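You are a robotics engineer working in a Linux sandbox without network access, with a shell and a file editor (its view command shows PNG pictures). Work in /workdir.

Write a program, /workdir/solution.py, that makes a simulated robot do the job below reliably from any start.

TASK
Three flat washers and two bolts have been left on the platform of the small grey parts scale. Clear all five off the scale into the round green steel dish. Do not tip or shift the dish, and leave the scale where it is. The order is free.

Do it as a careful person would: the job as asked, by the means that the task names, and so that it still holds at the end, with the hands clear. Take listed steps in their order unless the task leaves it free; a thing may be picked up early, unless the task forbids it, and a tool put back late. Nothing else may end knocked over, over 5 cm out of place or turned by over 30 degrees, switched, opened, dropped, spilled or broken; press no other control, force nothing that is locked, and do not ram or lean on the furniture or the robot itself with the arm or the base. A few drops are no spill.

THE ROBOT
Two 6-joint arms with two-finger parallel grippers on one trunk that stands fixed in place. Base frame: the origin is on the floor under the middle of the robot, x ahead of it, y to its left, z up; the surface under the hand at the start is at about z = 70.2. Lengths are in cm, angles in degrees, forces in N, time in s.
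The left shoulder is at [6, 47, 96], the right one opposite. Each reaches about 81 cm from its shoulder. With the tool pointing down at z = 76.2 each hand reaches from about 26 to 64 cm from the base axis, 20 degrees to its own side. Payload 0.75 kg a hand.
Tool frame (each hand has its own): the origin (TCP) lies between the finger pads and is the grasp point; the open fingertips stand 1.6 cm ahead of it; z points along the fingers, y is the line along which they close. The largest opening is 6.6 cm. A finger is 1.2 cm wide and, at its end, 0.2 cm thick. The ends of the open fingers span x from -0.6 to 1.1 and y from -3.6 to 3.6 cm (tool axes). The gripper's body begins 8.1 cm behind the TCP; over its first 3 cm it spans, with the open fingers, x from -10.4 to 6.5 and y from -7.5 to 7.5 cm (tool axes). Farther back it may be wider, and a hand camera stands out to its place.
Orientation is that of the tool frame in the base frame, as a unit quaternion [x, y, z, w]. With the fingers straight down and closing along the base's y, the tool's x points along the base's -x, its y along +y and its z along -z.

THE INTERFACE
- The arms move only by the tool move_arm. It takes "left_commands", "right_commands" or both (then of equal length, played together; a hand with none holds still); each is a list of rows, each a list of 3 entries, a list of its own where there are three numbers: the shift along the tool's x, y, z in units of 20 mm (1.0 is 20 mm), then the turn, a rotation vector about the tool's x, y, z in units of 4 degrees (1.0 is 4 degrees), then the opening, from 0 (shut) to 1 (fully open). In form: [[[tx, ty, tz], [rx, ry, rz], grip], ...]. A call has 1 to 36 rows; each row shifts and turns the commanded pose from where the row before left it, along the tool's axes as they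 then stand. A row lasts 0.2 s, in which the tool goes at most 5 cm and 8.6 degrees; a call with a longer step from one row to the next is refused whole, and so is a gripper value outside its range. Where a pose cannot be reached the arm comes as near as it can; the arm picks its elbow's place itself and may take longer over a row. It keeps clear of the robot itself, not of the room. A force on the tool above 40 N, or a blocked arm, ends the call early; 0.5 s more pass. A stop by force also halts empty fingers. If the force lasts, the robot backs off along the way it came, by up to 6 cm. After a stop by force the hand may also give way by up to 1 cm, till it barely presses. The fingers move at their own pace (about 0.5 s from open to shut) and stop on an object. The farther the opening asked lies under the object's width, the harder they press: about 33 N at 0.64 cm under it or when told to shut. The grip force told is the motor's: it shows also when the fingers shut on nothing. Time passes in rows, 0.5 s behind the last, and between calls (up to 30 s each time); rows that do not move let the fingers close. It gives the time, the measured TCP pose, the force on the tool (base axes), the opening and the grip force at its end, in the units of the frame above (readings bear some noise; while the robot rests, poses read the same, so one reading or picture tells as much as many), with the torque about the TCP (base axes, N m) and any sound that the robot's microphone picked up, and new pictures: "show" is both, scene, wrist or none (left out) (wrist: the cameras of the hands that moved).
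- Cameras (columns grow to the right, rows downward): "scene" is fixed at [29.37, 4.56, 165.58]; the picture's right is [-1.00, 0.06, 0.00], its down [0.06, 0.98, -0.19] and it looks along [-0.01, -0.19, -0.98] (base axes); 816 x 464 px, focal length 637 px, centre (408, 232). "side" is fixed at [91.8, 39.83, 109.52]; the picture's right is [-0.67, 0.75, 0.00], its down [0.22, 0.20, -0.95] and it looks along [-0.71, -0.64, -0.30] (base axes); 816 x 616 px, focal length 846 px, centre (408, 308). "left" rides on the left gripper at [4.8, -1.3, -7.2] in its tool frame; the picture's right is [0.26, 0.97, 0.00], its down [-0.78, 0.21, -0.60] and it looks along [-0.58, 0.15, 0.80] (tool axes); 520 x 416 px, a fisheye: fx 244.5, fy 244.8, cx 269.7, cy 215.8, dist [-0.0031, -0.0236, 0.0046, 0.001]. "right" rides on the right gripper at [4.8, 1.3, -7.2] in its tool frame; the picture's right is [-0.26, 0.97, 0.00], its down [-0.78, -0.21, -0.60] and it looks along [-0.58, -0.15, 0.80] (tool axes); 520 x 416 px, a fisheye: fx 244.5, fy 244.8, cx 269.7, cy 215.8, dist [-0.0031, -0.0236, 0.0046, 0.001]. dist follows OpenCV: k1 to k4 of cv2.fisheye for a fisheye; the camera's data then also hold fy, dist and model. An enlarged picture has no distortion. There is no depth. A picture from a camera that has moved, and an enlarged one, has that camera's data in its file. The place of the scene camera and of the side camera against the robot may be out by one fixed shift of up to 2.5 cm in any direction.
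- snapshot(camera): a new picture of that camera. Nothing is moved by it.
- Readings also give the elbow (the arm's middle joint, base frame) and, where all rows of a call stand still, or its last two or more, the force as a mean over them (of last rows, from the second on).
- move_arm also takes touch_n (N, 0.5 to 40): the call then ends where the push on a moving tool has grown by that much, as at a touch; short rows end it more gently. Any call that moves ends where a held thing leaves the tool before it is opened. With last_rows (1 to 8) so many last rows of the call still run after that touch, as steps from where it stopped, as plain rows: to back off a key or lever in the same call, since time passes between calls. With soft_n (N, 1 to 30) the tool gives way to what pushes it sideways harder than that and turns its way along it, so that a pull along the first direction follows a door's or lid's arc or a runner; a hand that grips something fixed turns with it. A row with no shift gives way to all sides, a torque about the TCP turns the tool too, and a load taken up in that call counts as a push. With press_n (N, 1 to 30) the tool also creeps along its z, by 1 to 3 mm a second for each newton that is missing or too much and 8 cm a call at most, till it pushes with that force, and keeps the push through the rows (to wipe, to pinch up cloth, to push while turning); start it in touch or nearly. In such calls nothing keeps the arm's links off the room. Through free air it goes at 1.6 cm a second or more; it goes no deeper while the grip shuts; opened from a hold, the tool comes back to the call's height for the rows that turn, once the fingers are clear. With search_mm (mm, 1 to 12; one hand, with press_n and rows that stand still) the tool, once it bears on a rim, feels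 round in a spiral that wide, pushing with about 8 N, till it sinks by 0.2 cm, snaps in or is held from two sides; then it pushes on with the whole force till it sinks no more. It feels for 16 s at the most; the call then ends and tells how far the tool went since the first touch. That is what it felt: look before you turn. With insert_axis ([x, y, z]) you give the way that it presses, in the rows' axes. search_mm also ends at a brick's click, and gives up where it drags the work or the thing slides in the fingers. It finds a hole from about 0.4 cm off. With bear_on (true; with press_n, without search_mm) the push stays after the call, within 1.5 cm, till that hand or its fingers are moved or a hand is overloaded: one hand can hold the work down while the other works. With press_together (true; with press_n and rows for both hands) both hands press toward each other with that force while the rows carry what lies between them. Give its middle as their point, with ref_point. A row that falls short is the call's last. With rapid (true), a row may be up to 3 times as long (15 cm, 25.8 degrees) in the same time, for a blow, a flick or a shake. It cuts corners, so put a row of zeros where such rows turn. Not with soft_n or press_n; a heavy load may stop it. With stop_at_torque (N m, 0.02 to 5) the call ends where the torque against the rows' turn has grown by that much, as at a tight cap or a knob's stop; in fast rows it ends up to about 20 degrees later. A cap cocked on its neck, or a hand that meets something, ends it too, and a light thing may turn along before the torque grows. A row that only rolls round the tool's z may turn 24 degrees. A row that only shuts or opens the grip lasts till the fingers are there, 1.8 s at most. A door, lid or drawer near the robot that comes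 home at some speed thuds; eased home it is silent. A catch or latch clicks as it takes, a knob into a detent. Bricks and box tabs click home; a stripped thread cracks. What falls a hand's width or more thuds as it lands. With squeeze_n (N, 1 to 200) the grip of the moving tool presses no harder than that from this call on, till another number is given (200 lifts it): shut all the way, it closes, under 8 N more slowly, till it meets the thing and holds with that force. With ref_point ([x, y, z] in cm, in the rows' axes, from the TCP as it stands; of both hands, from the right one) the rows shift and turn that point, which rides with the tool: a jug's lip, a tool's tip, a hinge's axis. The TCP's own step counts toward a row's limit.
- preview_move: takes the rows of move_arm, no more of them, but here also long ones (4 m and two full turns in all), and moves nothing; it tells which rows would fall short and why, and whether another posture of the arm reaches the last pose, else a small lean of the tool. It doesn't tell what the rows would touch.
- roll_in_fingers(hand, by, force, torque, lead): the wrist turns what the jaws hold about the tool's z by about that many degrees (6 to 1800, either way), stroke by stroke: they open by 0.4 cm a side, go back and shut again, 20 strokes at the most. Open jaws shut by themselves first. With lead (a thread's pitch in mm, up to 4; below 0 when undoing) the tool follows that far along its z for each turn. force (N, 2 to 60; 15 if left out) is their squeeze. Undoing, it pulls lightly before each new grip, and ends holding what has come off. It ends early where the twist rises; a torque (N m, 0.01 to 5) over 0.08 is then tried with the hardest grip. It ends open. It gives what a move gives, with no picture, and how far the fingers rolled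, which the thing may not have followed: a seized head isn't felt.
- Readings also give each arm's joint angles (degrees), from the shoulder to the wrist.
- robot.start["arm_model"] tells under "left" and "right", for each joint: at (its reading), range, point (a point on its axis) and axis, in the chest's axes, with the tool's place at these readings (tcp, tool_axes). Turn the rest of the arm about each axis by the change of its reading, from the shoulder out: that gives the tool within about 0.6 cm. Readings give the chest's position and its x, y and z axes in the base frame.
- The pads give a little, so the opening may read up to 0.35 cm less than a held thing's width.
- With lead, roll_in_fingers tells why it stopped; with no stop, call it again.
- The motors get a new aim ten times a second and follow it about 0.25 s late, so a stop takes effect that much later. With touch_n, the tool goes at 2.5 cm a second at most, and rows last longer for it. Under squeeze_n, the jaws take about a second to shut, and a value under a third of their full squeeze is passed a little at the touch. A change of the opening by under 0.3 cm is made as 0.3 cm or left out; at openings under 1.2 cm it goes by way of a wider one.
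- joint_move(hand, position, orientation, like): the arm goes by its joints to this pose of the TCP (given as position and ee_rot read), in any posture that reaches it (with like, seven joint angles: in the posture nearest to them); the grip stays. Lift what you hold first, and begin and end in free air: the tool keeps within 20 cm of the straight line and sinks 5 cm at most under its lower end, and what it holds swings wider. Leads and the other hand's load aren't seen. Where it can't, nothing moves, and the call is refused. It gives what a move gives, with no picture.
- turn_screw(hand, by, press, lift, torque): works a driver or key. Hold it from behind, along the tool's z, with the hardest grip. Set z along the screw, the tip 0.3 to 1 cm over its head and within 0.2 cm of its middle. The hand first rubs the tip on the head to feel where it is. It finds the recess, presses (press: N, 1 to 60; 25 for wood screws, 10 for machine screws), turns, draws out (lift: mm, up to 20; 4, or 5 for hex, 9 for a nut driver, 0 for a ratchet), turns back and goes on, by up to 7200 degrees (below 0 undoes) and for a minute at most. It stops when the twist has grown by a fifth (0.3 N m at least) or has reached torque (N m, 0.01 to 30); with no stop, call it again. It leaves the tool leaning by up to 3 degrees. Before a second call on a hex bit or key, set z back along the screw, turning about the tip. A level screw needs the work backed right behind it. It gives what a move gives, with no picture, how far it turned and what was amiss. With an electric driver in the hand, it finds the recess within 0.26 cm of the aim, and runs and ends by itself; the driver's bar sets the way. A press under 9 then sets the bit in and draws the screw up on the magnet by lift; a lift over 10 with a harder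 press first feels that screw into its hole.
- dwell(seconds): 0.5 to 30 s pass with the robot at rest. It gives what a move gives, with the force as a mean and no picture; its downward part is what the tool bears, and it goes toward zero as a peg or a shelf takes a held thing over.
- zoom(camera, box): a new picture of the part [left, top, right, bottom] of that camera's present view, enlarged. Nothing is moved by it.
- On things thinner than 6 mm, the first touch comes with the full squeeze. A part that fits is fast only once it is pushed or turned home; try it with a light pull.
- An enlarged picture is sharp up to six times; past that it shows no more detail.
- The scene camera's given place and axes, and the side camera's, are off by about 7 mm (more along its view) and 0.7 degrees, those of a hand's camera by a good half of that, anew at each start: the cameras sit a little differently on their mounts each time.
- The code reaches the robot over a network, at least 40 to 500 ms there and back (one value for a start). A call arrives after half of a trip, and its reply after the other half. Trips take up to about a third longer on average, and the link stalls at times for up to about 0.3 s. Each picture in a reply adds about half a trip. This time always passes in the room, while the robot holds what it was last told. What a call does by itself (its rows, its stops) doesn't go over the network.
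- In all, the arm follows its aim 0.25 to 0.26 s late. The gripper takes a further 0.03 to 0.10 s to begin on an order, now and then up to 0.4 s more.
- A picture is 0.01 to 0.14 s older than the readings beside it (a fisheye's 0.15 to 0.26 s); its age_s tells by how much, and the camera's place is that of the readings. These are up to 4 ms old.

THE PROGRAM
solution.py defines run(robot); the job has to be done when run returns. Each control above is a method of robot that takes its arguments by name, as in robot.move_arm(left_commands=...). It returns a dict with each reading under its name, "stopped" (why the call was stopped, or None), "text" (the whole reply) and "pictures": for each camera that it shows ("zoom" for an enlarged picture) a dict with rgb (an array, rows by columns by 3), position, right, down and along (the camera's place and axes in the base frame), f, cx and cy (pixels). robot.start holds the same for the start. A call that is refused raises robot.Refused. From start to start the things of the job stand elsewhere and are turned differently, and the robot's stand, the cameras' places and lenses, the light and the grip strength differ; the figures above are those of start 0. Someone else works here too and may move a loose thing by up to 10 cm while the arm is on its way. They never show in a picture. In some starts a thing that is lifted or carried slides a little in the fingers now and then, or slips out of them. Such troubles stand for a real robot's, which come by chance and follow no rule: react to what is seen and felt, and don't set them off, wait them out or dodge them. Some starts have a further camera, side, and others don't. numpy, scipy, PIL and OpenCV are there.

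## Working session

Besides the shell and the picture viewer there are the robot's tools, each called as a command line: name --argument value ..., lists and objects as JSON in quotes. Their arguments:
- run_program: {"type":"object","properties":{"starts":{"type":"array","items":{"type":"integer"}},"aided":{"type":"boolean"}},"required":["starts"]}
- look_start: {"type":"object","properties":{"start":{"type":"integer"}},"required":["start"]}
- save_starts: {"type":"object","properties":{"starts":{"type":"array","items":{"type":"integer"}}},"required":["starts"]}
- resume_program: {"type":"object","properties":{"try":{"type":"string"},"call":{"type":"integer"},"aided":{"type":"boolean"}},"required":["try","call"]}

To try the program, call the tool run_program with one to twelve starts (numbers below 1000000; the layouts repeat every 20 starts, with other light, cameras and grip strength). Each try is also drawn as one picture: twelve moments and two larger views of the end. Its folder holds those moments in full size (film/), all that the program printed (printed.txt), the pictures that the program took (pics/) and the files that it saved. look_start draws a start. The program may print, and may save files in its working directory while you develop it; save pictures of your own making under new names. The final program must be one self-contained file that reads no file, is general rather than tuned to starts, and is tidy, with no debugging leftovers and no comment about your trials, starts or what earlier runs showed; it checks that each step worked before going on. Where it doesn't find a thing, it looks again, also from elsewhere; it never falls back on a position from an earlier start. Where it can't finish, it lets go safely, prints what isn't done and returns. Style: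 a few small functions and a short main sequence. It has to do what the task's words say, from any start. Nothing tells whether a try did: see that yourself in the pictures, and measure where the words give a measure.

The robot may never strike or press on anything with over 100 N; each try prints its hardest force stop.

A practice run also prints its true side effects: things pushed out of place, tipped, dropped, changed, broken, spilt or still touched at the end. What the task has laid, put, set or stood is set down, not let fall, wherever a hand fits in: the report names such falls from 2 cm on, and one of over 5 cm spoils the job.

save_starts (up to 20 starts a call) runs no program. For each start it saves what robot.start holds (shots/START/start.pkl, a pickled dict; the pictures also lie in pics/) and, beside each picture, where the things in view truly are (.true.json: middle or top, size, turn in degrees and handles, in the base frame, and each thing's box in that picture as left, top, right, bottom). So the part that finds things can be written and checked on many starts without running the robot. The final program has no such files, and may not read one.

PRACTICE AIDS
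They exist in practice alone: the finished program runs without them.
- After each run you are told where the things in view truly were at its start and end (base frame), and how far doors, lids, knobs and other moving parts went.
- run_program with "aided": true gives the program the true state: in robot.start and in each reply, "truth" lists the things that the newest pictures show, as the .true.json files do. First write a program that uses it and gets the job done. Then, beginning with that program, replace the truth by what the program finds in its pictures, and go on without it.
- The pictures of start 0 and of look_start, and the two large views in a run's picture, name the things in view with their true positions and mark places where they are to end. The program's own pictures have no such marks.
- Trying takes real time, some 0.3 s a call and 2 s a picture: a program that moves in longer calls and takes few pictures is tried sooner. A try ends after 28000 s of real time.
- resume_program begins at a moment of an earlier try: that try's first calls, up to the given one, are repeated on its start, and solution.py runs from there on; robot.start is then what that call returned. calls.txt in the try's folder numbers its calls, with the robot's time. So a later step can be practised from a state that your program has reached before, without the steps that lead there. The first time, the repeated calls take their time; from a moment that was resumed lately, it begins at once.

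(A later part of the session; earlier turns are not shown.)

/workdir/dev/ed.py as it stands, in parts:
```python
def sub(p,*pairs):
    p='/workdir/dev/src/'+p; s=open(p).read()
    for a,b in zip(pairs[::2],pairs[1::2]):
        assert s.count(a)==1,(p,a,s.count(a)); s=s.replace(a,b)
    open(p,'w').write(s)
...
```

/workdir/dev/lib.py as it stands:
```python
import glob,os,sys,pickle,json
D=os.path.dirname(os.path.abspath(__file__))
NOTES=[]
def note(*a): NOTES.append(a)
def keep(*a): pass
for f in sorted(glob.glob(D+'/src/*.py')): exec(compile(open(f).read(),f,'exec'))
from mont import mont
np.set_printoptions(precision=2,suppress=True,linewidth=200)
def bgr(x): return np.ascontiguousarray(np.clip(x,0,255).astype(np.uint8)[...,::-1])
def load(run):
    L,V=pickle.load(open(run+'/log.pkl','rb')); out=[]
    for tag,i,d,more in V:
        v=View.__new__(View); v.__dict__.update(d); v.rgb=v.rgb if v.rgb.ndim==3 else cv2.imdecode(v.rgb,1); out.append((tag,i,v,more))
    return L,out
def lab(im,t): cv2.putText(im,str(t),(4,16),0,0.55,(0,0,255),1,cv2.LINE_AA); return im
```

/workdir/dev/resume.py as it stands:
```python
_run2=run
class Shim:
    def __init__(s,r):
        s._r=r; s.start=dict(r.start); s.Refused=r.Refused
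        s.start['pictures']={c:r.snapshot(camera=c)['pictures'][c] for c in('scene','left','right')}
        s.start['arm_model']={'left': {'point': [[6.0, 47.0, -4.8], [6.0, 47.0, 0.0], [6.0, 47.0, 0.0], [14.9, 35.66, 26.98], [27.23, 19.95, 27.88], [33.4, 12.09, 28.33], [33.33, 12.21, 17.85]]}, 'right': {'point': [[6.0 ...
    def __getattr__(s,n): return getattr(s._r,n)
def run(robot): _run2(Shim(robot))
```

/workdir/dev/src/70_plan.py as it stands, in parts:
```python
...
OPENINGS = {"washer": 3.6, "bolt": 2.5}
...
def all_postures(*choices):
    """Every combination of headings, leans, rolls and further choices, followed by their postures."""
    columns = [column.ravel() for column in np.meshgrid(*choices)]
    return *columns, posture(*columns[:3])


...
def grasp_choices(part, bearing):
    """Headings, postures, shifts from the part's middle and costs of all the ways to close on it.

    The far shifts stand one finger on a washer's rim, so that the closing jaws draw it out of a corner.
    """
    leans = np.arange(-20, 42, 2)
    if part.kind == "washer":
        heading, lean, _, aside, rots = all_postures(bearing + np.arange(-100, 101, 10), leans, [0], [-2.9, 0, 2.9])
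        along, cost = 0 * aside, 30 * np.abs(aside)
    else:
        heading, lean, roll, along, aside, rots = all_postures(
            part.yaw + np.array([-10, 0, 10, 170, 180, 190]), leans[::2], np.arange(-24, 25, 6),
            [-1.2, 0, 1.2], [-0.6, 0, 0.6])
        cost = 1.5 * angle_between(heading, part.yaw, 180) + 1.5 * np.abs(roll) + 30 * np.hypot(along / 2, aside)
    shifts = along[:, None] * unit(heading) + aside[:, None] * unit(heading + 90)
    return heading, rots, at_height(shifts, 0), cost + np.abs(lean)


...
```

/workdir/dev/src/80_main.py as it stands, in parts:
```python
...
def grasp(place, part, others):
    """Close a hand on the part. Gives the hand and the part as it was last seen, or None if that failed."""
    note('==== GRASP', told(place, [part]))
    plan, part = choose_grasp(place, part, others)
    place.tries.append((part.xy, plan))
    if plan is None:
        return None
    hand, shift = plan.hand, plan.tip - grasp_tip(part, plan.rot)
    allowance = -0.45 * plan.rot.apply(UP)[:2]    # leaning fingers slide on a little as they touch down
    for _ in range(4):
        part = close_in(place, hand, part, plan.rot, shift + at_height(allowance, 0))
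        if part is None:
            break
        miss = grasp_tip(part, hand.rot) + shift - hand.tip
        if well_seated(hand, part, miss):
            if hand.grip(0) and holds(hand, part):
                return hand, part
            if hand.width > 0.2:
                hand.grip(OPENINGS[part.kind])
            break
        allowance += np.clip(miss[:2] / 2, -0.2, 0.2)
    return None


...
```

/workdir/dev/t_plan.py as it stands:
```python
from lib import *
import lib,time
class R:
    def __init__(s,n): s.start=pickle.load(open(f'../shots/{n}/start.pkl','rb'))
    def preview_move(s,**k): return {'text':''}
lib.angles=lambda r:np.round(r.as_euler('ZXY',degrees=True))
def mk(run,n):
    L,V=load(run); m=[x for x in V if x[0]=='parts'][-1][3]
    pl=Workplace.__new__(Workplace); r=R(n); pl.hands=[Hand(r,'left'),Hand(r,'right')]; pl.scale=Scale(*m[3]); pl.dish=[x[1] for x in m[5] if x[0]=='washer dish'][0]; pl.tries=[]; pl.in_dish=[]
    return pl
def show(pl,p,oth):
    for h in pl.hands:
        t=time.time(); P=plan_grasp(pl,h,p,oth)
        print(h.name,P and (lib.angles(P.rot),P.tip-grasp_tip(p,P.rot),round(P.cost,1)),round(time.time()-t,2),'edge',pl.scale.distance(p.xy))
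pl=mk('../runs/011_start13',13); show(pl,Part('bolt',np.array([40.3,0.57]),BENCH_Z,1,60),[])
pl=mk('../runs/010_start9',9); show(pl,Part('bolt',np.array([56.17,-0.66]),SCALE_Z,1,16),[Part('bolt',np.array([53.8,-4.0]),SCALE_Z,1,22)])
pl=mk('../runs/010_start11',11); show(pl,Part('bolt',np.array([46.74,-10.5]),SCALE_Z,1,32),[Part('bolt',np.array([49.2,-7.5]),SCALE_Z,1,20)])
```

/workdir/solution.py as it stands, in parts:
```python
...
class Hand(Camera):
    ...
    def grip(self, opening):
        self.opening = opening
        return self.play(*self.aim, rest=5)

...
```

```bash
cd /workdir && cut -c1-230 runs/017_start66/printed.txt | head -80; cat dev/rec.py; cat dev/drop2.py
```

```text
Not done: 1 of the 3 washers not seen in the dish.
import pickle, time, traceback
class Rec:
    def __init__(s,robot):
        s._r=robot; s.start=robot.start; s.Refused=robot.Refused; s.L=[('start',{},robot.start,'')]; s.tag=''; s.last=robot.start; s.T=robot.start.get('truth',[])
    def __getattr__(s,name):
        def f(**k):
            o=getattr(s._r,name)(**k); s.L.append((name,k,o,s.tag)); s.last=o
            if o.get('truth'): s.T=o['truth']
            return o
        return f
REC=None; NOTES=[]; VIEWS=[]
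np.set_printoptions(precision=2,suppress=True,linewidth=200)
def note(*a):
    NOTES.append(f'[{len(REC.L)-1}] '+' '.join(f'{x:.2f}' if isinstance(x,(float,np.floating)) else str(x) for x in a))
def keep(tag,view,*more):
    d=dict(view.__dict__); d['rgb']=cv2.imencode('.jpg',d['rgb'],[cv2.IMWRITE_JPEG_QUALITY,97])[1]
    VIEWS.append((tag,len(REC.L)-1,d,more))
def angles(rot):
    h,r,l=rot.as_euler('ZXY',degrees=True); return np.round([h,(180-l+180)%360-180,r])
def truth(place):
    S=[t for t in REC.start.get('truth',[]) if t['name']=='parts scale']
    if not S: return []
    S=S[0]; dy=(place.scale.yaw-S['yaw']+90)%180-90
    return [(t['name'],place.scale.xy+turned(np.array(t['centre'][:2])-S['centre'][:2],dy),t['foot_top_z'][0],t.get('yaw',0)+dy) for t in REC.T if t['name'] in('washer','bolt','washer dish')]
def told(place,parts):
    T=truth(place); out=[]
    for p in parts:
        d=[np.linalg.norm(p.xy-t[1]) for t in T if t[0]==p.kind]
        out.append(f"{p.kind[0]}{p.xy}{'' if p.kind=='washer' else p.yaw} s{p.score:.2f}"+('' if not T else ' FALSE' if min(d+[9])>1.5 else ''))
    return ' | '.join(out)
def held():
    return ''
_run=run
def run(robot):
    global REC
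    REC=Rec(robot); t0=time.time()
    try: _run(REC)
    except Exception: note(traceback.format_exc()); raise
    finally:
        note('real time',time.time()-t0,'cpu',time.process_time())
        open('notes.txt','w').write('\n'.join(NOTES)+'\n')
        for n,k,o,t in REC.L:
            if n!='start' and 'pictures' in o: o['pictures']={c:{a:b for a,b in p.items() if a!='rgb'} for c,p in o['pictures'].items()}
        pickle.dump((REC.L,VIEWS),open('log.pkl','wb'))
_go=Hand.go; _deliver=deliver; DROP={'n':0,'on':False,'washer':0,'bolt':0}
def deliver(place,hand,part):
    rng=np.random.default_rng(int(abs(place.scale.xy[0])*1000)+DROP['n']); DROP['n']+=1
    DROP[part.kind]+=1; k=DROP[part.kind]
    on=part.z==SCALE_Z and k<=(2 if part.kind=='washer' else 1)
    rim=(k==1) if part.kind=='washer' else rng.random()<0.6
    DROP.update(on=on,place=place,rim=rim,gap=rng.uniform(-1,1)*(1.2 if part.kind=='washer' else 2.2))
    _deliver(place,hand,part); DROP['on']=False
def go(self,tip,rot,pace=3.0):
    if DROP['on'] and self.opening==0:
        P=DROP['place']
        for s in np.linspace(0,1,30):
            q=self.tip[:2]+s*(tip[:2]-self.tip[:2])
            if (distance(q,P.dish)-DISH_RADIUS<DROP['gap']-0.5) if DROP['rim'] else (P.scale.distance(q)>DROP['gap']+0.5):
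                _go(self,at_height(q,tip[2]),rot,pace)
                DROP['on']=False; note('!DROP','rim' if DROP['rim'] else 'edge',distance(self.tip[:2],P.dish)-DISH_RADIUS if DROP['rim'] else P.scale.distance(self.tip[:2])); self.grip(self.width+1); self.grip(0); return False
    return _go(self,tip,rot,pace)
Hand.go=go
```

View /workdir/runs/017_start66/film.png

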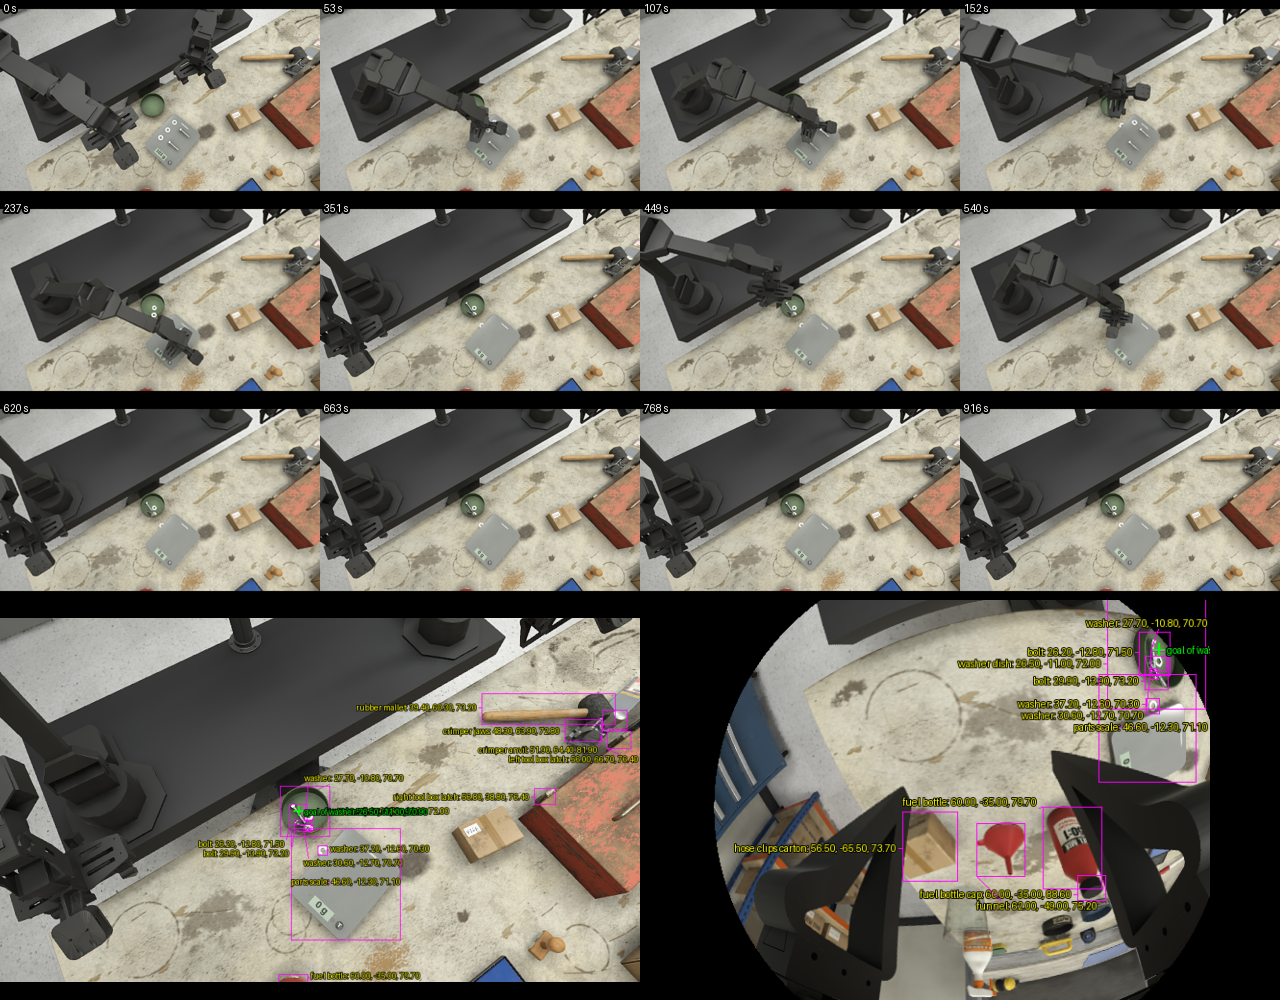

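```bash
cd /workdir && ls runs/017_start66; cut -c1-230 runs/017_start66/notes.txt | head -150
```

```text
calls.txt
film
film.png
log.pkl
notes.txt
pics
printed.txt
solution.py
[1] play l tip [30.89 47.   98.93] lag [-0.13  0.01 -0.05] w 6.59 Fz -5.60
[2] play r tip [ 30.91 -47.07  99.01] lag [-0.11 -0.06  0.03] w 6.59 Fz -7.30
[3] spot_scale 1.83
[4] scale Scale(xy=array([ 48.04, -10.87]), yaw=np.float64(14.197769234472437)) 1.02
[6] spot_scale 1.82
[7] scale Scale(xy=array([ 48.25, -11.19]), yaw=np.float64(14.19201323111112)) 1.00
[8] spot_dish 0.69 [ 28. -10.]
[9] seen by scene 
[10] play r tip [ 44.   -15.1   91.83] lag [-0.16 -0.45 -0.17] w 4.99 Fz -0.70
[11] fingertips right [array([-0.09, -2.21]), array([-0.07,  2.85])]
[11] lens [ 0.52 -0.33  0.12]
[12] locate 369 340 [1.65 0.92 0.06 0.91 0.13 1.19]
[12] found itself right [1.55 1.16 0.11] [0.91 0.13 1.19]
[13] seen by right 
[14] play r tip [ 31.34 -47.02  99.  ] lag [ 0.32 -0.01  0.02] w 6.59 Fz 3.20
[15] play l tip [43.75 -4.39 91.59] lag [ 0.25  0.26 -0.41] w 4.99 Fz -4.90
[16] fingertips left [None, array([1.09, 2.12])]
[17] locate 257 247 [ 1.63  0.68  0.4   0.74 -2.37 -2.  ]
[17] found itself left [1.71 0.56 0.56] [ 0.74 -2.37 -2.  ]
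[18] seen by left 
[19] play l tip [31.33 46.76 98.77] lag [ 0.31 -0.23 -0.21] w 6.59 Fz 0.50
[20] seen by scene w[29.5 -9.7] s0.87 | b[ 28.5 -11.7]0 s0.86 | b[ 32.2 -12. ]24 s0.52
[20] DELIVERED {'washer': 1, 'bolt': 1}
[21] play r tip [ 25.   -15.59  91.87] lag [-0.07 -0.66 -0.13] w 4.99 Fz -1.20
[22] locate 287 258 [ 0.24 -0.06  0.29 -0.06  0.71 -0.07]
[22] found itself right [1.71 1.08 0.35] [0.85 0.84 1.12]
[23] seen by right w[29.45 -9.7 ] s0.91 | w[ 32.35 -11.7 ] s0.47 | b[ 28.4 -11.5]4 s0.63 | b[ 32.3 -12.3]20 s0.89
[23] DELIVERED {'washer': 1, 'bolt': 2}
[24] play r tip [ 30.94 -47.05  98.96] lag [-0.08 -0.04 -0.02] w 6.59 Fz -6.20
[25] play l tip [26.31 -4.3  91.55] lag [ 0.37  0.35 -0.45] w 4.99 Fz -2.70
[26] fingertips left [array([ 1.08, -2.68]), array([1.07, 2.12])]
[26] lens [-0.43  0.24 -0.36]
[27] locate 258 254 [-0.1   0.11 -0.66 -0.85  0.28 -0.36]
[27] found itself left [ 1.54  0.53 -0.03] [-0.13 -2.11 -2.34]
[28] seen by left w[29.45 -9.7 ] s0.91 | w[ 32.35 -11.65] s0.80 | b[ 28.2 -11.4]4 s0.79 | b[ 32.7 -13.8]352 s0.57
[28] DELIVERED {'washer': 2, 'bolt': 2}
[29] play l tip [31.   46.98 98.67] lag [-0.02 -0.01 -0.31] w 6.59 Fz -7.10
[30] seen by scene w[29.37 -9.64] s0.76 | b[ 28.52 -11.79]0 s0.50
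[31] seen by scene w[29.35 -9.65] s0.88 | w[ 39.2  -11.45] s0.44 | b[ 28.4 -11.8]0 s0.68
[31] ==== GRASP w[ 39.2  -11.45] s0.44
[32] preview every row is in reach
[33] plan right [ 36.88 -13.19  70.22] [127.   2.   0.] 144.35 near 26.50
[34] preview every row is in reach
[35] plan right [28.   -8.2  71.56] [119.   8.   0.] 10.70 near 18.98
[36] play r tip [ 35.05 -16.25  91.98] lag [-0.17 -0.53 -0.02] w 4.99 Fz -2.10
[37] locate 319 265 [-0.18  0.09 -0.24 -0.12 -0.46 -0.03]
[37] found itself right [1.58 1.16 0.14] [0.73 0.38 1.09]
[38] seen by right w[ 39.15 -11.45] s0.50 | b[ 32.2  -11.95]24 s0.87
[39] preview every row is in reach
[40] plan right [ 37.17 -13.57  70.27] [137.  -8.   0.] 143.08 near 24.70
[41] play r tip [ 37.15 -14.01  78.31] lag [ 0.03 -0.48  0.04] w 3.60 Fz 2.70
[42] locate 89 87 [-0.01  0.06 -0.03 -0.01  0.81 -0.18]
[42] found itself right [1.45 1.22 0.13] [0.72 1.19 0.91]
[43] seen by right w[ 39.2 -11.5] s0.47
[44] play r tip [ 37.5  -13.71  74.18] lag [ 0.32 -0.13  0.41] w 3.60 Fz 4.20
[45] seen by right 
[46] play r tip [ 37.11 -14.48  81.28] lag [-0.38 -0.77 -1.52] w 3.60 Fz -8.90
[47] play r tip [ 31.79 -20.23  93.32] lag [ 0.2   0.03 -0.68] w 3.60 Fz -1.10
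[48] play r tip [ 31.19 -47.08  98.78] lag [ 0.17 -0.07 -0.2 ] w 6.59 Fz -1.60
[49] spot_scale 1.83
[50] scale Scale(xy=array([ 48.24, -11.19]), yaw=np.float64(14.181767683801231)) 1.00
[51] spot_dish 0.69 [ 28. -10.]
[52] seen by scene w[ 39.59 -11.74] s0.44
[53] play r tip [ 44.09 -15.04  91.84] lag [-0.06 -0.39 -0.16] w 4.99 Fz -1.70
[54] locate 351 318 [-0.01 -0.11 -0.13  0.13 -0.99  0.25]
[54] found itself right [1.56 1.15 0.11] [0.84 0.2  1.16]
[55] seen by right 
[56] play r tip [ 31.32 -46.95  98.88] lag [ 0.3   0.06 -0.1 ] w 6.59 Fz 2.30
[57] play l tip [43.8  -4.3  91.79] lag [ 0.31  0.34 -0.21] w 4.99 Fz -5.10
[58] locate 261 251 [-0.21 -0.    0.11  0.75 -0.31  0.46]
[58] found itself left [1.41 0.66 0.04] [ 0.64 -2.41 -1.89]
[59] seen by left 
[60] play l tip [31.35 46.88 98.9 ] lag [ 0.33 -0.11 -0.08] w 6.59 Fz 0.50
[61] seen by scene w[29.5 -9.7] s0.87 | b[ 28.5 -11.7]0 s0.83 | b[ 32.2 -12. ]24 s0.54
[61] DELIVERED {'washer': 2, 'bolt': 2}
[62] play r tip [ 24.91 -15.65  91.92] lag [-0.16 -0.72 -0.08] w 4.99 Fz -1.70
[63] locate 281 248 [ 0.2  -0.07  0.28 -0.01  0.6   0.01]
[63] found itself right [1.68 1.08 0.34] [0.83 0.8  1.17]
[64] seen by right w[29.4  -9.75] s0.88 | w[ 32.3 -11.7] s0.46 | b[ 28.2 -11.6]8 s0.67 | b[ 32.3 -12.3]20 s0.90
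[64] DELIVERED {'washer': 2, 'bolt': 2}
[65] play r tip [ 30.89 -47.03  98.9 ] lag [-0.13 -0.02 -0.08] w 6.59 Fz -7.90
[66] play l tip [26.3  -4.43 91.7 ] lag [ 0.36  0.22 -0.3 ] w 4.99 Fz -3.10
[67] locate 266 262 [ 0.2  -0.   -0.12 -0.72  0.29 -0.39]
[67] found itself left [ 1.54  0.54 -0.03] [-0.1  -2.14 -2.27]
[68] seen by left w[29.45 -9.7 ] s0.91 | w[ 32.35 -11.65] s0.79 | b[ 28.2 -11.4]4 s0.79 | b[ 31.9 -13.6]348 s0.61
[68] DELIVERED {'washer': 2, 'bolt': 2}
[69] play l tip [31.01 46.85 98.71] lag [-0.01 -0.14 -0.27] w 6.59 Fz -5.20
[70] seen by scene w[29.37 -9.64] s0.88 | w[ 39.17 -11.44] s0.44 | b[ 28.62 -11.79]0 s0.48
[70] ==== GRASP w[ 39.17 -11.44] s0.44
[71] preview every row is in reach
[72] plan right [ 37.19 -13.56  70.27] [-43.   8.   0.] 145.42 near 27.57
[73] preview every row is in reach
[74] plan right [27.1  -8.44 71.72] [-16. -16.   0.] 17.13 near 21.98
[75] play r tip [ 34.85 -16.25  91.88] lag [-0.34 -0.53 -0.12] w 4.99 Fz -1.50
[76] locate 322 270 [-0.14  0.12 -0.23 -0.02 -0.46 -0.05]
[76] found itself right [1.6  1.19 0.15] [0.81 0.34 1.12]
[77] seen by right w[ 39.17 -11.44] s0.48 | b[ 32.27 -11.94]24 s0.83
[78] preview every row is in reach
[79] plan right [ 37.19 -13.56  70.27] [-43.   8.   0.] 145.42 near 27.65
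[80] play r tip [ 37.02 -13.86  78.35] lag [-0.13 -0.34  0.08] w 3.60 Fz 1.60
[81] locate 67 65 [ 0.05 -0.16 -0.02 -0.37  0.24 -0.07]
[81] found itself right [1.61 0.97 0.15] [0.44 0.58 1.04]
[82] seen by right w[ 39.17 -11.49] s0.47
[83] play r tip [ 37.12 -14.01  74.02] lag [-0.02 -0.44  0.25] w 3.60 Fz 5.50
[84] seen by right w[ 39.17 -11.54] s0.47
[85] play r tip [ 37.24 -13.58  71.18] lag [ 0.08 -0.4   0.16] w 3.60 Fz 6.00
[86] seen by right 
[87] play r tip [ 37.19 -13.61  70.53] lag [ 0.12 -0.39  0.42] w 3.57 Fz 11.30
[88] play r tip [ 37.27 -13.51  70.5 ] lag [ 0.2  -0.29  0.79] w 3.54 Fz 15.10
[88] touch [0.13 0.11 0.23] [ 0.33 -0.4  -0.11]
[89] play r tip [ 37.29 -13.47  70.28] lag [ 0.22 -0.25  0.5 ] w 3.55 Fz 10.90
[90] seen by right 
[90] SEAT [-0.06 -0.21 -0.  ] 0.50
[91] play r tip [ 37.28 -13.48  70.1 ] lag [ 0.21 -0.25  0.32] w 0.00 Fz 6.00
[92] play r tip [ 36.84 -14.04  81.26] lag [-0.44 -0.57 -1.54] w 0.00 Fz -9.00
[93] play r tip [ 31.56 -19.81  93.29] lag [ 0.18  0.07 -0.71] w 0.00 Fz -0.50
[94] play r tip [ 30.95 -47.06  98.51] lag [-0.07 -0.05 -0.47] w 6.59 Fz -9.10
[95] spot_scale 1.83
[96] scale Scale(xy=array([ 48.24, -11.19]), yaw=np.float64(14.223771443298183)) 1.00
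[97] spot_dish 0.69 [ 28. -10.]
[98] seen by scene 
[99] play r tip [ 43.9  -15.07  91.9 ] lag [-0.26 -0.41 -0.1 ] w 4.99 Fz -1.30
[100] locate 373 323 [-0.1   0.09  0.1   0.42 -0.39  0.11]
[100] found itself right [1.55 1.12 0.09] [0.86 0.19 1.16]
[101] seen by right 
[102] play r tip [ 31.31 -46.91  98.85] lag [ 0.29  0.1  -0.13] w 6.59 Fz 1.90
[103] play l tip [43.84 -4.53 91.79] lag [ 0.34  0.12 -0.21] w 4.99 Fz -5.40
[104] locate 258 249 [-0.2  -0.    0.1   0.71 -0.26  0.37]
[104] found itself left [1.4  0.65 0.03] [ 0.62 -2.38 -1.91]
[105] seen by left 
[106] play l tip [31.37 46.71 98.85] lag [ 0.35 -0.28 -0.13] w 6.59 Fz 1.30
[107] seen by scene w[29.5 -9.7] s0.87 | b[ 28.5 -11.7]0 s0.84 | b[ 32.1 -12. ]24 s0.49
[107] DELIVERED {'washer': 2, 'bolt': 2}
[108] play r tip [ 25.03 -15.58  91.96] lag [-0.05 -0.65 -0.04] w 4.99 Fz -0.80
[109] locate 287 257 [ 0.24 -0.1   0.29  0.04  0.62  0.06]
[109] found itself right [1.71 1.03 0.34] [0.91 0.81 1.21]
[110] seen by right w[29.45 -9.7 ] s0.90 | w[ 32.3 -11.7] s0.47 | b[ 28.2 -11.6]8 s0.63 | b[ 32.3 -12.3]20 s0.86
[110] DELIVERED {'washer': 2, 'bolt': 2}
[111] play r tip [ 30.89 -46.93  98.91] lag [-0.13  0.08 -0.07] w 6.59 Fz -6.90
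[112] play l tip [26.09 -4.33 91.72] lag [ 0.15  0.32 -0.28] w 4.99 Fz -4.10
[113] locate 267 262 [ 0.21  0.02 -0.11 -0.73  0.3  -0.41]
[113] found itself left [ 1.53  0.56 -0.03] [-0.12 -2.1  -2.31]
[114] seen by left w[29.45 -9.7 ] s0.90 | w[ 32.35 -11.65] s0.79 | b[ 28.1 -11.4]4 s0.79 | b[ 32.  -13.6]348 s0.62
[114] DELIVERED {'washer': 2, 'bolt': 2}
[115] play l tip [31.07 46.81 98.65] lag [ 0.05 -0.18 -0.33] w 6.59 Fz -7.10
[116] seen by scene w[29.37 -9.65] s0.83 | w[ 39.27 -11.5 ] s0.43 | b[ 28.72 -11.7 ]0 s0.51
[116] ==== GRASP w[ 39.27 -11.5 ] s0.43
[117] preview every row is in reach
[118] plan right [ 36.95 -13.24  70.2 ] [127.   0.   0.] 160.00 near 26.36
[119] preview every row is in reach
```

```bash
cd /workdir && cut -c1-200 runs/017_start66/notes.txt | sed -n 150,330p | grep -v "locate\|found itself\|preview\|spot_\|scale S"; cat dev/t_at.py; ls runs/017_start66/pics | head -100 | tr '\n' ' '
```

```text
[120] plan right [28.   -8.2  71.56] [119.   8.   0.] 10.91 near 18.98
[121] play r tip [ 35.01 -16.16  92.08] lag [-0.27 -0.41  0.08] w 4.99 Fz -1.70
[123] seen by right w[ 39.27 -11.4 ] s0.48 | b[ 32.17 -12.  ]24 s0.82
[125] plan right [ 36.95 -13.14  70.2 ] [127.   0.   0.] 163.19 near 26.46
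[126] play r tip [ 36.92 -13.6   78.36] lag [-0.03 -0.46  0.16] w 3.60 Fz 2.30
[128] seen by right w[ 39.27 -11.5 ] s0.46
[129] play r tip [ 37.19 -13.19  74.22] lag [0.23 0.05 0.52] w 3.60 Fz 5.60
[130] seen by right w[ 39.22 -11.5 ] s0.44
[131] play r tip [ 37.01 -13.35  71.17] lag [ 0.34 -0.07  0.48] w 3.60 Fz 4.60
[132] seen by right 
[133] play r tip [ 36.91 -13.37  70.49] lag [ 0.35 -0.2   0.77] w 3.55 Fz 13.00
[134] play r tip [ 37.01 -13.26  70.5 ] lag [ 0.44 -0.09  1.18] w 3.50 Fz 19.90
[134] touch [ 0.1  -0.02  0.3 ] [ 0.15 -0.37 -0.03]
[135] play r tip [ 37.03 -13.21  70.21] lag [ 0.46 -0.04  0.89] w 3.54 Fz 14.40
[136] seen by right 
[136] SEAT [-0.05  0.12 -0.01] 0.50
[137] play r tip [ 36.97 -13.27  69.97] lag [ 0.41 -0.1   0.65] w 0.00 Fz 10.90
[138] play r tip [ 36.46 -13.86  81.39] lag [-0.51 -0.59 -1.41] w 0.00 Fz -8.80
[139] play r tip [ 31.29 -19.75  93.36] lag [ 0.24  0.01 -0.64] w 0.00 Fz -0.10
[140] play r tip [ 30.95 -46.99  98.53] lag [-0.07  0.02 -0.45] w 6.58 Fz -8.30
[144] seen by scene w[ 39.29 -11.84] s0.56
[145] play r tip [ 44.05 -15.09  92.01] lag [-0.11 -0.44  0.01] w 4.98 Fz -1.60
[147] seen by right w[ 38.79 -12.09] s0.49
[148] play r tip [ 31.48 -46.91  98.82] lag [ 0.46  0.1  -0.16] w 6.58 Fz -0.60
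[149] play l tip [43.61 -4.42 91.81] lag [ 0.11  0.23 -0.19] w 4.99 Fz -5.80
[151] seen by left 
[152] play l tip [31.36 46.72 98.88] lag [ 0.34 -0.27 -0.1 ] w 6.59 Fz -0.20
[153] seen by scene w[29.5 -9.7] s0.87 | b[ 28.5 -11.7]0 s0.84 | b[ 32.1 -12. ]24 s0.56
[153] DELIVERED {'washer': 2, 'bolt': 2}
[154] play r tip [ 25.01 -15.5   92.  ] lag [-0.07 -0.57 -0.  ] w 4.98 Fz -0.70
[156] seen by right w[29.45 -9.7 ] s0.88 | w[ 32.3 -11.7] s0.47 | b[ 28.4 -11.5]4 s0.66 | b[ 32.3 -12.3]20 s0.86
[156] DELIVERED {'washer': 2, 'bolt': 2}
[157] play r tip [ 30.96 -46.87  98.99] lag [-0.06  0.14  0.01] w 6.58 Fz -7.50
[158] play l tip [26.07 -4.33 91.75] lag [ 0.13  0.32 -0.25] w 4.99 Fz -3.00
[160] seen by left w[29.45 -9.7 ] s0.91 | w[ 32.35 -11.65] s0.78 | b[ 28.2 -11.4]4 s0.79 | b[ 32.1 -13.6]348 s0.63
[160] DELIVERED {'washer': 2, 'bolt': 2}
[161] play l tip [31.1  46.71 98.77] lag [ 0.08 -0.28 -0.21] w 6.59 Fz -8.30
[162] seen by scene w[29.37 -9.65] s0.76 | w[ 38.87 -11.55] s0.53 | b[ 28.72 -11.8 ]0 s0.52
[162] ==== GRASP w[ 38.87 -11.55] s0.53
[164] plan right [ 38.03 -14.34  70.42] [-23.  26.   0.] 143.26 near 26.57
[166] plan right [28.   -8.2  71.78] [-16.   0.   8.] 17.31 near 19.64
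[167] play r tip [ 34.71 -16.38  92.03] lag [-0.19 -0.55  0.03] w 4.98 Fz -1.00
[169] seen by right w[ 38.87 -11.5 ] s0.58 | b[ 32.17 -11.95]28 s0.90
[171] plan right [ 36.9  -13.62  70.25] [-43.   6.   0.] 144.00 near 27.61
[172] play r tip [ 36.88 -13.82  78.41] lag [ 0.01 -0.23  0.16] w 3.57 Fz 3.60
[174] seen by right w[ 38.87 -11.6 ] s0.58
[175] play r tip [ 37.18 -13.63  74.18] lag [0.32 0.06 0.43] w 3.57 Fz 4.60
[176] seen by right w[ 38.87 -11.6 ] s0.56
[177] play r tip [ 37.07 -13.76  71.36] lag [ 0.51 -0.01  0.53] w 3.57 Fz 5.30
[178] seen by right 
[179] play r tip [ 36.82 -13.7   70.49] lag [ 0.46 -0.02  0.77] w 3.54 Fz 12.50
[180] play r tip [ 36.89 -13.63  70.48] lag [0.54 0.06 1.16] w 3.49 Fz 18.00
[180] touch [0.02 0.06 0.23] [ 0.36 -0.17 -0.06]
[181] play r tip [ 36.9  -13.6   70.25] lag [0.55 0.09 0.86] w 3.50 Fz 14.00
[182] seen by right 
[182] SEAT [-0.09 -0.09 -0.  ] 0.50
[183] play r tip [ 36.86 -13.62  70.04] lag [0.5  0.07 0.65] w 0.00 Fz 10.40
[184] play r tip [ 36.56 -14.2   81.4 ] lag [-0.3  -0.58 -1.4 ] w 0.00 Fz -8.80
[185] play r tip [ 31.49 -20.    93.5 ] lag [ 0.39  0.05 -0.5 ] w 0.00 Fz -1.00
[186] play r tip [ 30.96 -47.06  98.34] lag [-0.06 -0.05 -0.64] w 6.59 Fz -9.80
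[190] seen by scene w[ 39.28 -11.79] s0.55
[191] play r tip [ 43.99 -15.07  91.97] lag [-0.16 -0.42 -0.03] w 4.99 Fz -0.10
[193] seen by right w[ 38.78 -12.04] s0.48
[194] play r tip [ 31.44 -46.94  98.8 ] lag [ 0.42  0.07 -0.18] w 6.59 Fz 2.60
[195] play l tip [43.65 -4.47 91.68] lag [ 0.16  0.18 -0.32] w 4.99 Fz -5.40
[197] seen by left 
[198] play l tip [31.3  46.85 98.89] lag [ 0.28 -0.14 -0.09] w 6.59 Fz 0.10
[199] seen by scene w[29.5 -9.7] s0.87 | b[ 28.5 -11.7]0 s0.83 | b[ 32.1 -12. ]24 s0.56
[199] DELIVERED {'washer': 2, 'bolt': 2}
[200] play r tip [ 25.07 -15.48  91.99] lag [-0.   -0.55 -0.01] w 4.99 Fz -0.80
[202] seen by right w[29.4 -9.7] s0.90 | w[ 32.3 -11.7] s0.45 | b[ 28.4 -11.5]4 s0.63 | b[ 32.3 -12.3]20 s0.88
[202] DELIVERED {'washer': 2, 'bolt': 2}
[203] play r tip [ 30.98 -47.    98.95] lag [-0.04  0.01 -0.03] w 6.59 Fz -6.90
[204] play l tip [25.96 -4.34 91.75] lag [ 0.02  0.31 -0.25] w 4.99 Fz -2.40
[206] seen by left w[29.45 -9.7 ] s0.89 | w[ 32.35 -11.65] s0.79 | b[ 28.2 -11.4]4 s0.79 | b[ 31.8 -13.5]168 s0.67
[206] DELIVERED {'washer': 2, 'bolt': 2}
[207] play l tip [31.07 46.83 98.74] lag [ 0.05 -0.16 -0.24] w 6.59 Fz -7.00
[208] seen by scene w[29.37 -9.64] s0.85 | w[ 38.87 -11.54] s0.53 | b[ 28.72 -11.79]0 s0.52
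[209] seen by scene w[29.35 -9.65] s0.88 | w[ 38.85 -11.55] s0.51 | b[ 28.4 -11.8]0 s0.66
[210] seen by scene 
[211] seen by scene 
[212] seen by scene w[29.33 -9.63] s0.60 | w[ 38.88 -11.53] s0.53
[213] seen by scene w[29.38 -9.64] s0.74 | w[ 38.88 -11.54] s0.54 | b[ 28.33 -11.89]0 s0.46
[214] seen by scene w[ 38.88 -11.55] s0.57
[215] seen by scene 
[216] play r tip [ 34.25 -15.46  92.14] lag [-0.01 -0.49  0.14] w 4.99 Fz -1.30
[218] seen by right w[29.47 -9.49] s0.87 | w[ 38.87 -11.49] s0.59 | b[ 28.42 -11.69]4 s0.52 | b[ 32.22 -11.99]24 s0.88
[219] play r tip [ 25.39 -15.12  91.58] lag [ 0.38 -0.1  -0.42] w 4.99 Fz 1.00
[221] seen by right w[29.55 -9.5 ] s0.83 | w[ 32.45 -11.5 ] s0.42 | w[ 38.8  -11.55] s0.57 | b[21.7 -9.7]268 s0.45 FALSE | b[ 28.3 -11.7]0 s0.65 | b[ 32.4 -12.2]20 s0.45
[222] play r tip [ 56.19 -14.31  91.99] lag [-0.14  0.06 -0.01] w 4.99 Fz -4.50
[224] seen by right 
[225] play r tip [ 31.39 -46.99  98.78] lag [ 0.37  0.02 -0.2 ] w 6.59 Fz 1.70
[226] play l tip [50.65  4.21 91.64] lag [ 0.12  0.09 -0.36] w 4.99 Fz -6.30
[228] seen by left 
[229] play l tip [38.25  4.93 90.14] lag [ 0.06  0.21 -1.86] w 4.99 Fz 0.10
[231] seen by left w[29.53 -9.63] s0.50 | w[ 38.78 -11.48] s0.46
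[232] play l tip [31.36 46.75 98.9 ] lag [ 0.34 -0.24 -0.08] w 6.59 Fz -2.00
[233] play r tip [ 31.52 -16.22  92.  ] lag [-0.02 -0.51  0.  ] w 4.99 Fz -1.60
[235] seen by right w[29.48 -9.54] s0.90 | w[ 38.83 -11.54] s0.63 | b[ 28.13 -11.79]0 s0.61 | b[ 32.23 -11.89]28 s0.79
[236] play r tip [ 36.98 -25.75  91.56] lag [ 0.06  0.01 -0.44] w 4.99 Fz 0.20
[238] seen by right w[ 38.88 -11.5 ] s0.58 | b[ 31.93 -10.95]212 s0.57 FALSE
[239] play r tip [ 49.34 -25.1   92.06] lag [-0.17 -0.02  0.06] w 4.99 Fz -2.60
[241] seen by right 
[242] play r tip [ 31.47 -46.97  98.83] lag [ 0.45  0.04 -0.15] w 6.59 Fz 2.10
[242] real time 547.85 cpu 144.80
"""t_at.py run:x:y:idx,idx ... : rectified kept views around a map place"""
from lib import *
ims=[]
for a in sys.argv[1:]:
    run,x,y,idx=a.split(':'); L,V=load(run); want=[int(i) for i in idx.split(',')]
    for t,i,v,m in V:
        if i in want and t=='parts':
            g=Grid((float(x),float(y)),8,20); im=bgr(v.sample(g.xy,71)*1.15); px=lambda p:((p-g.xy[0,0])*20)[::-1].astype(int)
            for p in m[4]:
                if p['kind']=='bolt': cv2.arrowedLine(im,px(p['xy']-2.5*unit(p['yaw'])),px(p['xy']+2.5*unit(p['yaw'])),(0,0,255),1)
            ims.append(lab(im,f'{run[-7:]} {i} h{v.position[2]-70:.0f}'))
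mont(ims,4,'/tmp/m.png',(330,330))
264_scene.json 264_scene.png 265_left.json 265_left.png 266_right.json 266_right.png 269_scene.json 269_scene.png 270_zoom.json 270_zoom.png 271_scene.json 271_scene.png 272_scene.json 272_scene.png 273_zoom.json 273_zoom.png 274_scene.json 274_scene.png 275_zoom.json 275_zoom.png 277_zoom.json 277_zoom.png 278_right.json 278_right.png 279_zoom.json 279_zoom.png 283_zoom.json 283_zoom.png 284_left.json 284_left.png 285_zoom.json 285_zoom.png 287_zoom.json 287_zoom.png 289_right.json 289_right.png 290_zoom.json 290_zoom.png 294_zoom.json 294_zoom.png 295_left.json 295_left.png 296_zoom.json 296_zoom.png 298_zoom.json 298_zoom.png 299_zoom.json 299_zoom.png 306_right.json 306_right.png 307_zoom.json 307_zoom.png 311_right.json 311_right.png 312_zoom.json 312_zoom.png 314_zoom.json 314_zoom.png 319_scene.json 319_scene.png 320_zoom.json 320_zoom.png 321_scene.json 321_scene.png 322_zoom.json 322_zoom.png 324_right.json 324_right.png 325_zoom.json 325_zoom.png 328_left.json 328_left.png 329_zoom.json 329_zoom.png 332_zoom.json 332_zoom.png 334_right.json 334_right.png 335_zoom.json 335_zoom.png 338_left.json 338_left.png 339_zoom.json 339_zoom.png 341_zoom.json 341_zoom.png 348_right.json 348_right.png 349_zoom.json 349_zoom.png 353_right.json 353_right.png 354_zoom.json 354_zoom.png 356_zoom.json 356_zoom.png 358_zoom.json 358_zoom.png 363_zoom.json 363_zoom.png 
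```

```bash
cd /workdir/dev && cat ed.py && python3 - <<'E'
from ed import *
sub('70_plan.py','''    """Headings, postures, shifts from the part's middle and costs of all the ways to close on it.

    The far shifts stand one finger on a washer's rim, so that the closing jaws draw it out of a corner.
    """
''','''    """Headings, postures, shifts from the part's middle and costs of all the ways to close on it."""
''','''        heading, lean, _, aside, rots = all_postures(bearing + np.arange(-100, 101, 10), leans, [0], [-2.9, 0, 2.9])
        along, cost = 0 * aside, 30 * np.abs(aside)
''','''        heading, lean, _, along, aside, rots = all_postures(
            bearing + np.arange(-100, 101, 10), leans, [0], [-0.3, 0, 0.3], [-0.3, 0, 0.3])
        cost = np.abs(along) * (130 + 10 * np.abs(lean)) + 60 * np.abs(aside)
''')
sub('80_main.py','''            if hand.width > 0.2:
                hand.grip(OPENINGS[part.kind])
''','''            hand.grip(OPENINGS[part.kind])
''')
E
python3 build.py dev && cat resume.py >> ../solution.py; cat t_plan2.py; python3 t_plan2.py 2>&1 | tail -30
```

```text
def sub(p,*pairs):
    p='/workdir/dev/src/'+p; s=open(p).read()
    for a,b in zip(pairs[::2],pairs[1::2]):
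        assert s.count(a)==1,(p,a,s.count(a)); s=s.replace(a,b)
    open(p,'w').write(s)
def between(p,a,b,new):
    p='/workdir/dev/src/'+p; s=open(p).read(); i=s.index(a); j=s.index(b,i+1) if b else len(s); open(p,'w').write(s[:i]+new+s[j:])
1087 lines
exec(open('t_plan.py').read().split("pl=mk('../runs/011")[0])
def best(pl,p,oth=[]):
    P=[x for x in (plan_grasp(pl,h,p,oth) for h in pl.hands) if x]
    if not P: return 'NONE'
    P=min(P,key=lambda x:x.cost); pts=(P.tip+P.rot.apply(fingers(OPENINGS[p.kind])))[None]
    h,r,l=P.rot.as_euler('ZXY',degrees=True)
    return f"{P.hand.name[0]} h{h:.0f} l{(180-l+180)%360-180:.0f} r{r:.0f} sh{(P.tip-grasp_tip(p,P.rot))[:2].round(1)} c{P.cost:.0f} cl{pl.clearance(pts,p.z,oth)[0]:.2f}"
if __name__=='__main__':
    t=time.time()
    pl=mk('../runs/011_start13',13); print('wedge',best(pl,Part('bolt',np.array([40.3,0.57]),BENCH_Z,1,60)),time.time()-t)
    pl=mk('../runs/010_start9',9); print('pair',best(pl,Part('bolt',np.array([56.17,-0.66]),SCALE_Z,1,16),[Part('bolt',np.array([53.8,-4.0]),SCALE_Z,1,22)]))
    pl=mk('../runs/016_start66',6); print('under',best(pl,Part('washer',np.array([39.16,-11.43]),BENCH_Z,1)))
    pl=mk('../runs/016_start67',7); print('propped',best(pl,Part('bolt',np.array([31.89,-14.92]),BENCH_Z,1,8)))
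    pl=mk('../runs/016_start65',5); pl.scale=Scale(np.array([48.86,-0.92]),29.9); print('edge',best(pl,Part('washer',np.array([38.18,-1.86]),BENCH_Z,1)))
    pl=mk('../runs/016_start64',4)
    for a in(-60,-20,20):
        for r in(1.2,1.6,2.0,2.5): print('washer at dish',a,r,best(pl,Part('washer',pl.dish+(6.2+r)*unit(a),BENCH_Z,1)))
    for a in(-40,10):
      for gap in(0,0.4,0.8):
        for s in(-2.5,-1,0.5,2.5):
            p=Part('bolt',pl.dish+6.7*unit(a)+s*unit(a+90),BENCH_Z,1,a+90)
            while min(distance(m,pl.dish)-r for m,r,_ in p.discs())<6.2+gap: p.xy=p.xy+0.05*unit(a)
            print('bolt at dish',a,gap,s,best(pl,p))
washer at dish -20 2.0 r h-16 l-8 r0 sh[0. 0.] c15 cl0.89
washer at dish -20 2.5 r h-17 l0 r0 sh[0. 0.] c7 cl0.88
washer at dish 20 1.2 l h-160 l16 r0 sh[0. 0.] c49 cl0.55
washer at dish 20 1.6 l h21 l-14 r0 sh[0. 0.] c22 cl0.84
washer at dish 20 2.0 r h17 l-6 r0 sh[0. 0.] c10 cl0.80
washer at dish 20 2.5 r h17 l0 r0 sh[0. 0.] c4 cl0.89
bolt at dish -40 0 -2.5 r h50 l12 r24 sh[-0.3 -1.3] c90 cl0.62
bolt at dish -40 0 -1 r h60 l24 r24 sh[-0.1 -1.3] c149 cl0.27
bolt at dish -40 0 0.5 r h40 l-16 r24 sh[1.3 0.3] c143 cl0.25
bolt at dish -40 0 2.5 r h50 l0 r24 sh[1.2 0.5] c62 cl0.80
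bolt at dish -40 0.4 -2.5 r h50 l4 r24 sh[-0.3 -1.3] c66 cl0.84
bolt at dish -40 0.4 -1 r h50 l0 r24 sh[-0.3 -1.3] c101 cl0.37
bolt at dish -40 0.4 0.5 r h50 l0 r24 sh[1.2 0.5] c95 cl0.43
bolt at dish -40 0.4 2.5 r h50 l0 r18 sh[1.2 0.5] c53 cl0.84
bolt at dish -40 0.8 -2.5 r h50 l0 r18 sh[-0.3 -1.3] c54 cl0.79
bolt at dish -40 0.8 -1 r h50 l0 r24 sh[-0.3 -1.3] c65 cl0.76
bolt at dish -40 0.8 0.5 r h50 l0 r24 sh[ 0.5 -0.4] c61 cl0.73
bolt at dish -40 0.8 2.5 r h50 l0 r12 sh[1.2 0.5] c44 cl0.83
bolt at dish 10 0 -2.5 r h100 l12 r24 sh[ 0.8 -1.1] c94 cl0.62
bolt at dish 10 0 -1 r h110 l24 r24 sh[ 1.  -0.9] c154 cl0.27
bolt at dish 10 0 0.5 l h-90 l16 r-24 sh[0.6 1.2] c145 cl0.25
bolt at dish 10 0 2.5 l h-80 l4 r-24 sh[0.4 1.3] c68 cl0.88
bolt at dish 10 0.4 -2.5 r h100 l4 r24 sh[ 0.8 -1.1] c70 cl0.84
bolt at dish 10 0.4 -1 r h100 l4 r24 sh[ 0.8 -1.1] c105 cl0.41
bolt at dish 10 0.4 0.5 l h-80 l12 r-24 sh[0.4 1.3] c104 cl0.48
bolt at dish 10 0.4 2.5 l h-80 l0 r-18 sh[0.4 1.3] c55 cl0.84
bolt at dish 10 0.8 -2.5 r h100 l0 r18 sh[ 0.8 -1.1] c58 cl0.79
bolt at dish 10 0.8 -1 r h100 l8 r24 sh[ 0.8 -1.1] c74 cl0.81
bolt at dish 10 0.8 0.5 l h-80 l12 r-24 sh[0.4 1.3] c75 cl0.87
bolt at dish 10 0.8 2.5 l h-80 l0 r-12 sh[0.4 1.3] c46 cl0.83
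```

```bash
cd /workdir/dev && python3 t_plan2.py 2>&1 | head -12
```

```text
wedge r h60 l0 r-18 sh[-1.1 -0.7] c98 cl0.30 1.24332594871521
pair l h16 l24 r-24 sh[-0.2  0.6] c84 cl1.14
under NONE
propped r h8 l0 r0 sh[-1.2 -0.2] c62 cl0.36
edge r h35 l8 r0 sh[0. 0.] c51 cl0.34
washer at dish -60 1.2 r h115 l20 r0 sh[0. 0.] c50 cl0.54
washer at dish -60 1.6 r h115 l18 r0 sh[0. 0.] c24 cl0.85
washer at dish -60 2.0 r h114 l8 r0 sh[0. 0.] c14 cl0.83
washer at dish -60 2.5 r h124 l0 r0 sh[0. 0.] c7 cl0.86
washer at dish -20 1.2 r h-15 l-20 r0 sh[0. 0.] c51 cl0.53
washer at dish -20 1.6 r h-16 l-16 r0 sh[0. 0.] c23 cl0.80
washer at dish -20 2.0 r h-16 l-8 r0 sh[0. 0.] c15 cl0.89
```

resume_program --try "016_start67" --call 390 --aided true

```text
start 67: the program ran to its end; ended at 777 s after 129 calls; force stops 0; side effects: none; picture: runs/018_start67/film.png
truly, at the start (base frame, cm): bolt middle [43.3, -14.4, 72.9], turned 3.0 degrees; washer dish middle [22.6, -13.1, 72.0], turned 110.0 degrees; bolt middle [43.7, -22.4, 72.9], turned 3.0 degrees; washer middle [36.2, -13.8, 72.1], turned -87.0 degrees; washer middle [36.5, -18.8, 72.1], turned -87.0 degrees; washer middle [36.8, -23.8, 72.1], turned -87.0 degrees; parts scale middle [41.6, -20.5, 71.1], turned 3.0 degrees; fuel bottle cap middle [55.0, -40.0, 88.6], turned -90.0 degrees; spark plugs carton middle [51.5, 17.5, 72.9], turned -99.0 degrees; fuel bottle middle [55.0, -40.0, 79.7], turned -90.0 degrees; parts scale tare button middle [47.5, -28.8, 72.1], slid to -0.0 (shut 0.0, open 0.2)
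truly, at the end (base frame, cm): bolt middle [23.7, -15.0, 71.6], turned 8.0 degrees; washer dish middle [22.6, -13.1, 72.0], turned 110.0 degrees; bolt middle [23.2, -11.6, 71.4], turned 2.0 degrees; washer middle [21.9, -15.5, 71.2], turned 48.0 degrees; washer middle [22.3, -14.8, 70.7], turned -95.0 degrees; washer middle [22.7, -14.7, 71.0], turned 134.0 degrees; parts scale middle [41.7, -20.4, 71.1], turned 3.0 degrees; fuel bottle cap middle [55.0, -40.0, 88.6], turned -90.0 degrees; rubber mallet middle [34.4, 55.3, 73.2], turned -126.0 degrees; fuel bottle middle [55.0, -40.0, 79.7], turned -90.0 degrees; right tool box latch middle [51.8, 33.8, 76.4], turned to 0.0 degrees (shut 0.0, open 60.0); parts scale tare button middle [47.6, -28.7, 72.1], slid to -0.0 (shut 0.0, open 0.2); funnel middle [57.0, -54.0, 75.2], turned -90.0 degrees; tool box lid middle [64.3, 48.1, 79.9], turned to -0.0 degrees (shut 0.0, open 100.0); hose clips carton middle [51.5, -70.5, 73.7], turned -76.0 degrees; red tool box middle [64.3, 48.1, 74.0], turned -88.0 degrees
truly, parts that move: parts scale tare button slides from 0 (shut) to 2 (open) mm: -0 at the start, -0 to -0 on the way, -0 at the end; crimper jaws turns from 0 (shut) to 6 (open) degrees: -0 at the start, -0 to -0 on the way, -0 at the end; right tool box latch turns from 0 (shut) to 60 (open) degrees: 0 at the start, 0 to 0 on the way, 0 at the end; tool box lid turns from 0 (shut) to 100 (open) degrees: -0 at the start, -0 to -0 on the way, -0 at the end; crimper anvil slides from 0 (shut) to 11 (open) mm: -0 at the start, -0 to -0 on the way, -0 at the end; left tool box latch turns from 0 (shut) to 60 (open) degrees: 0 at the start, 0 to 0 on the way, 0 at the end
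Not done: 2 of the 3 washers not seen in the dish.
```

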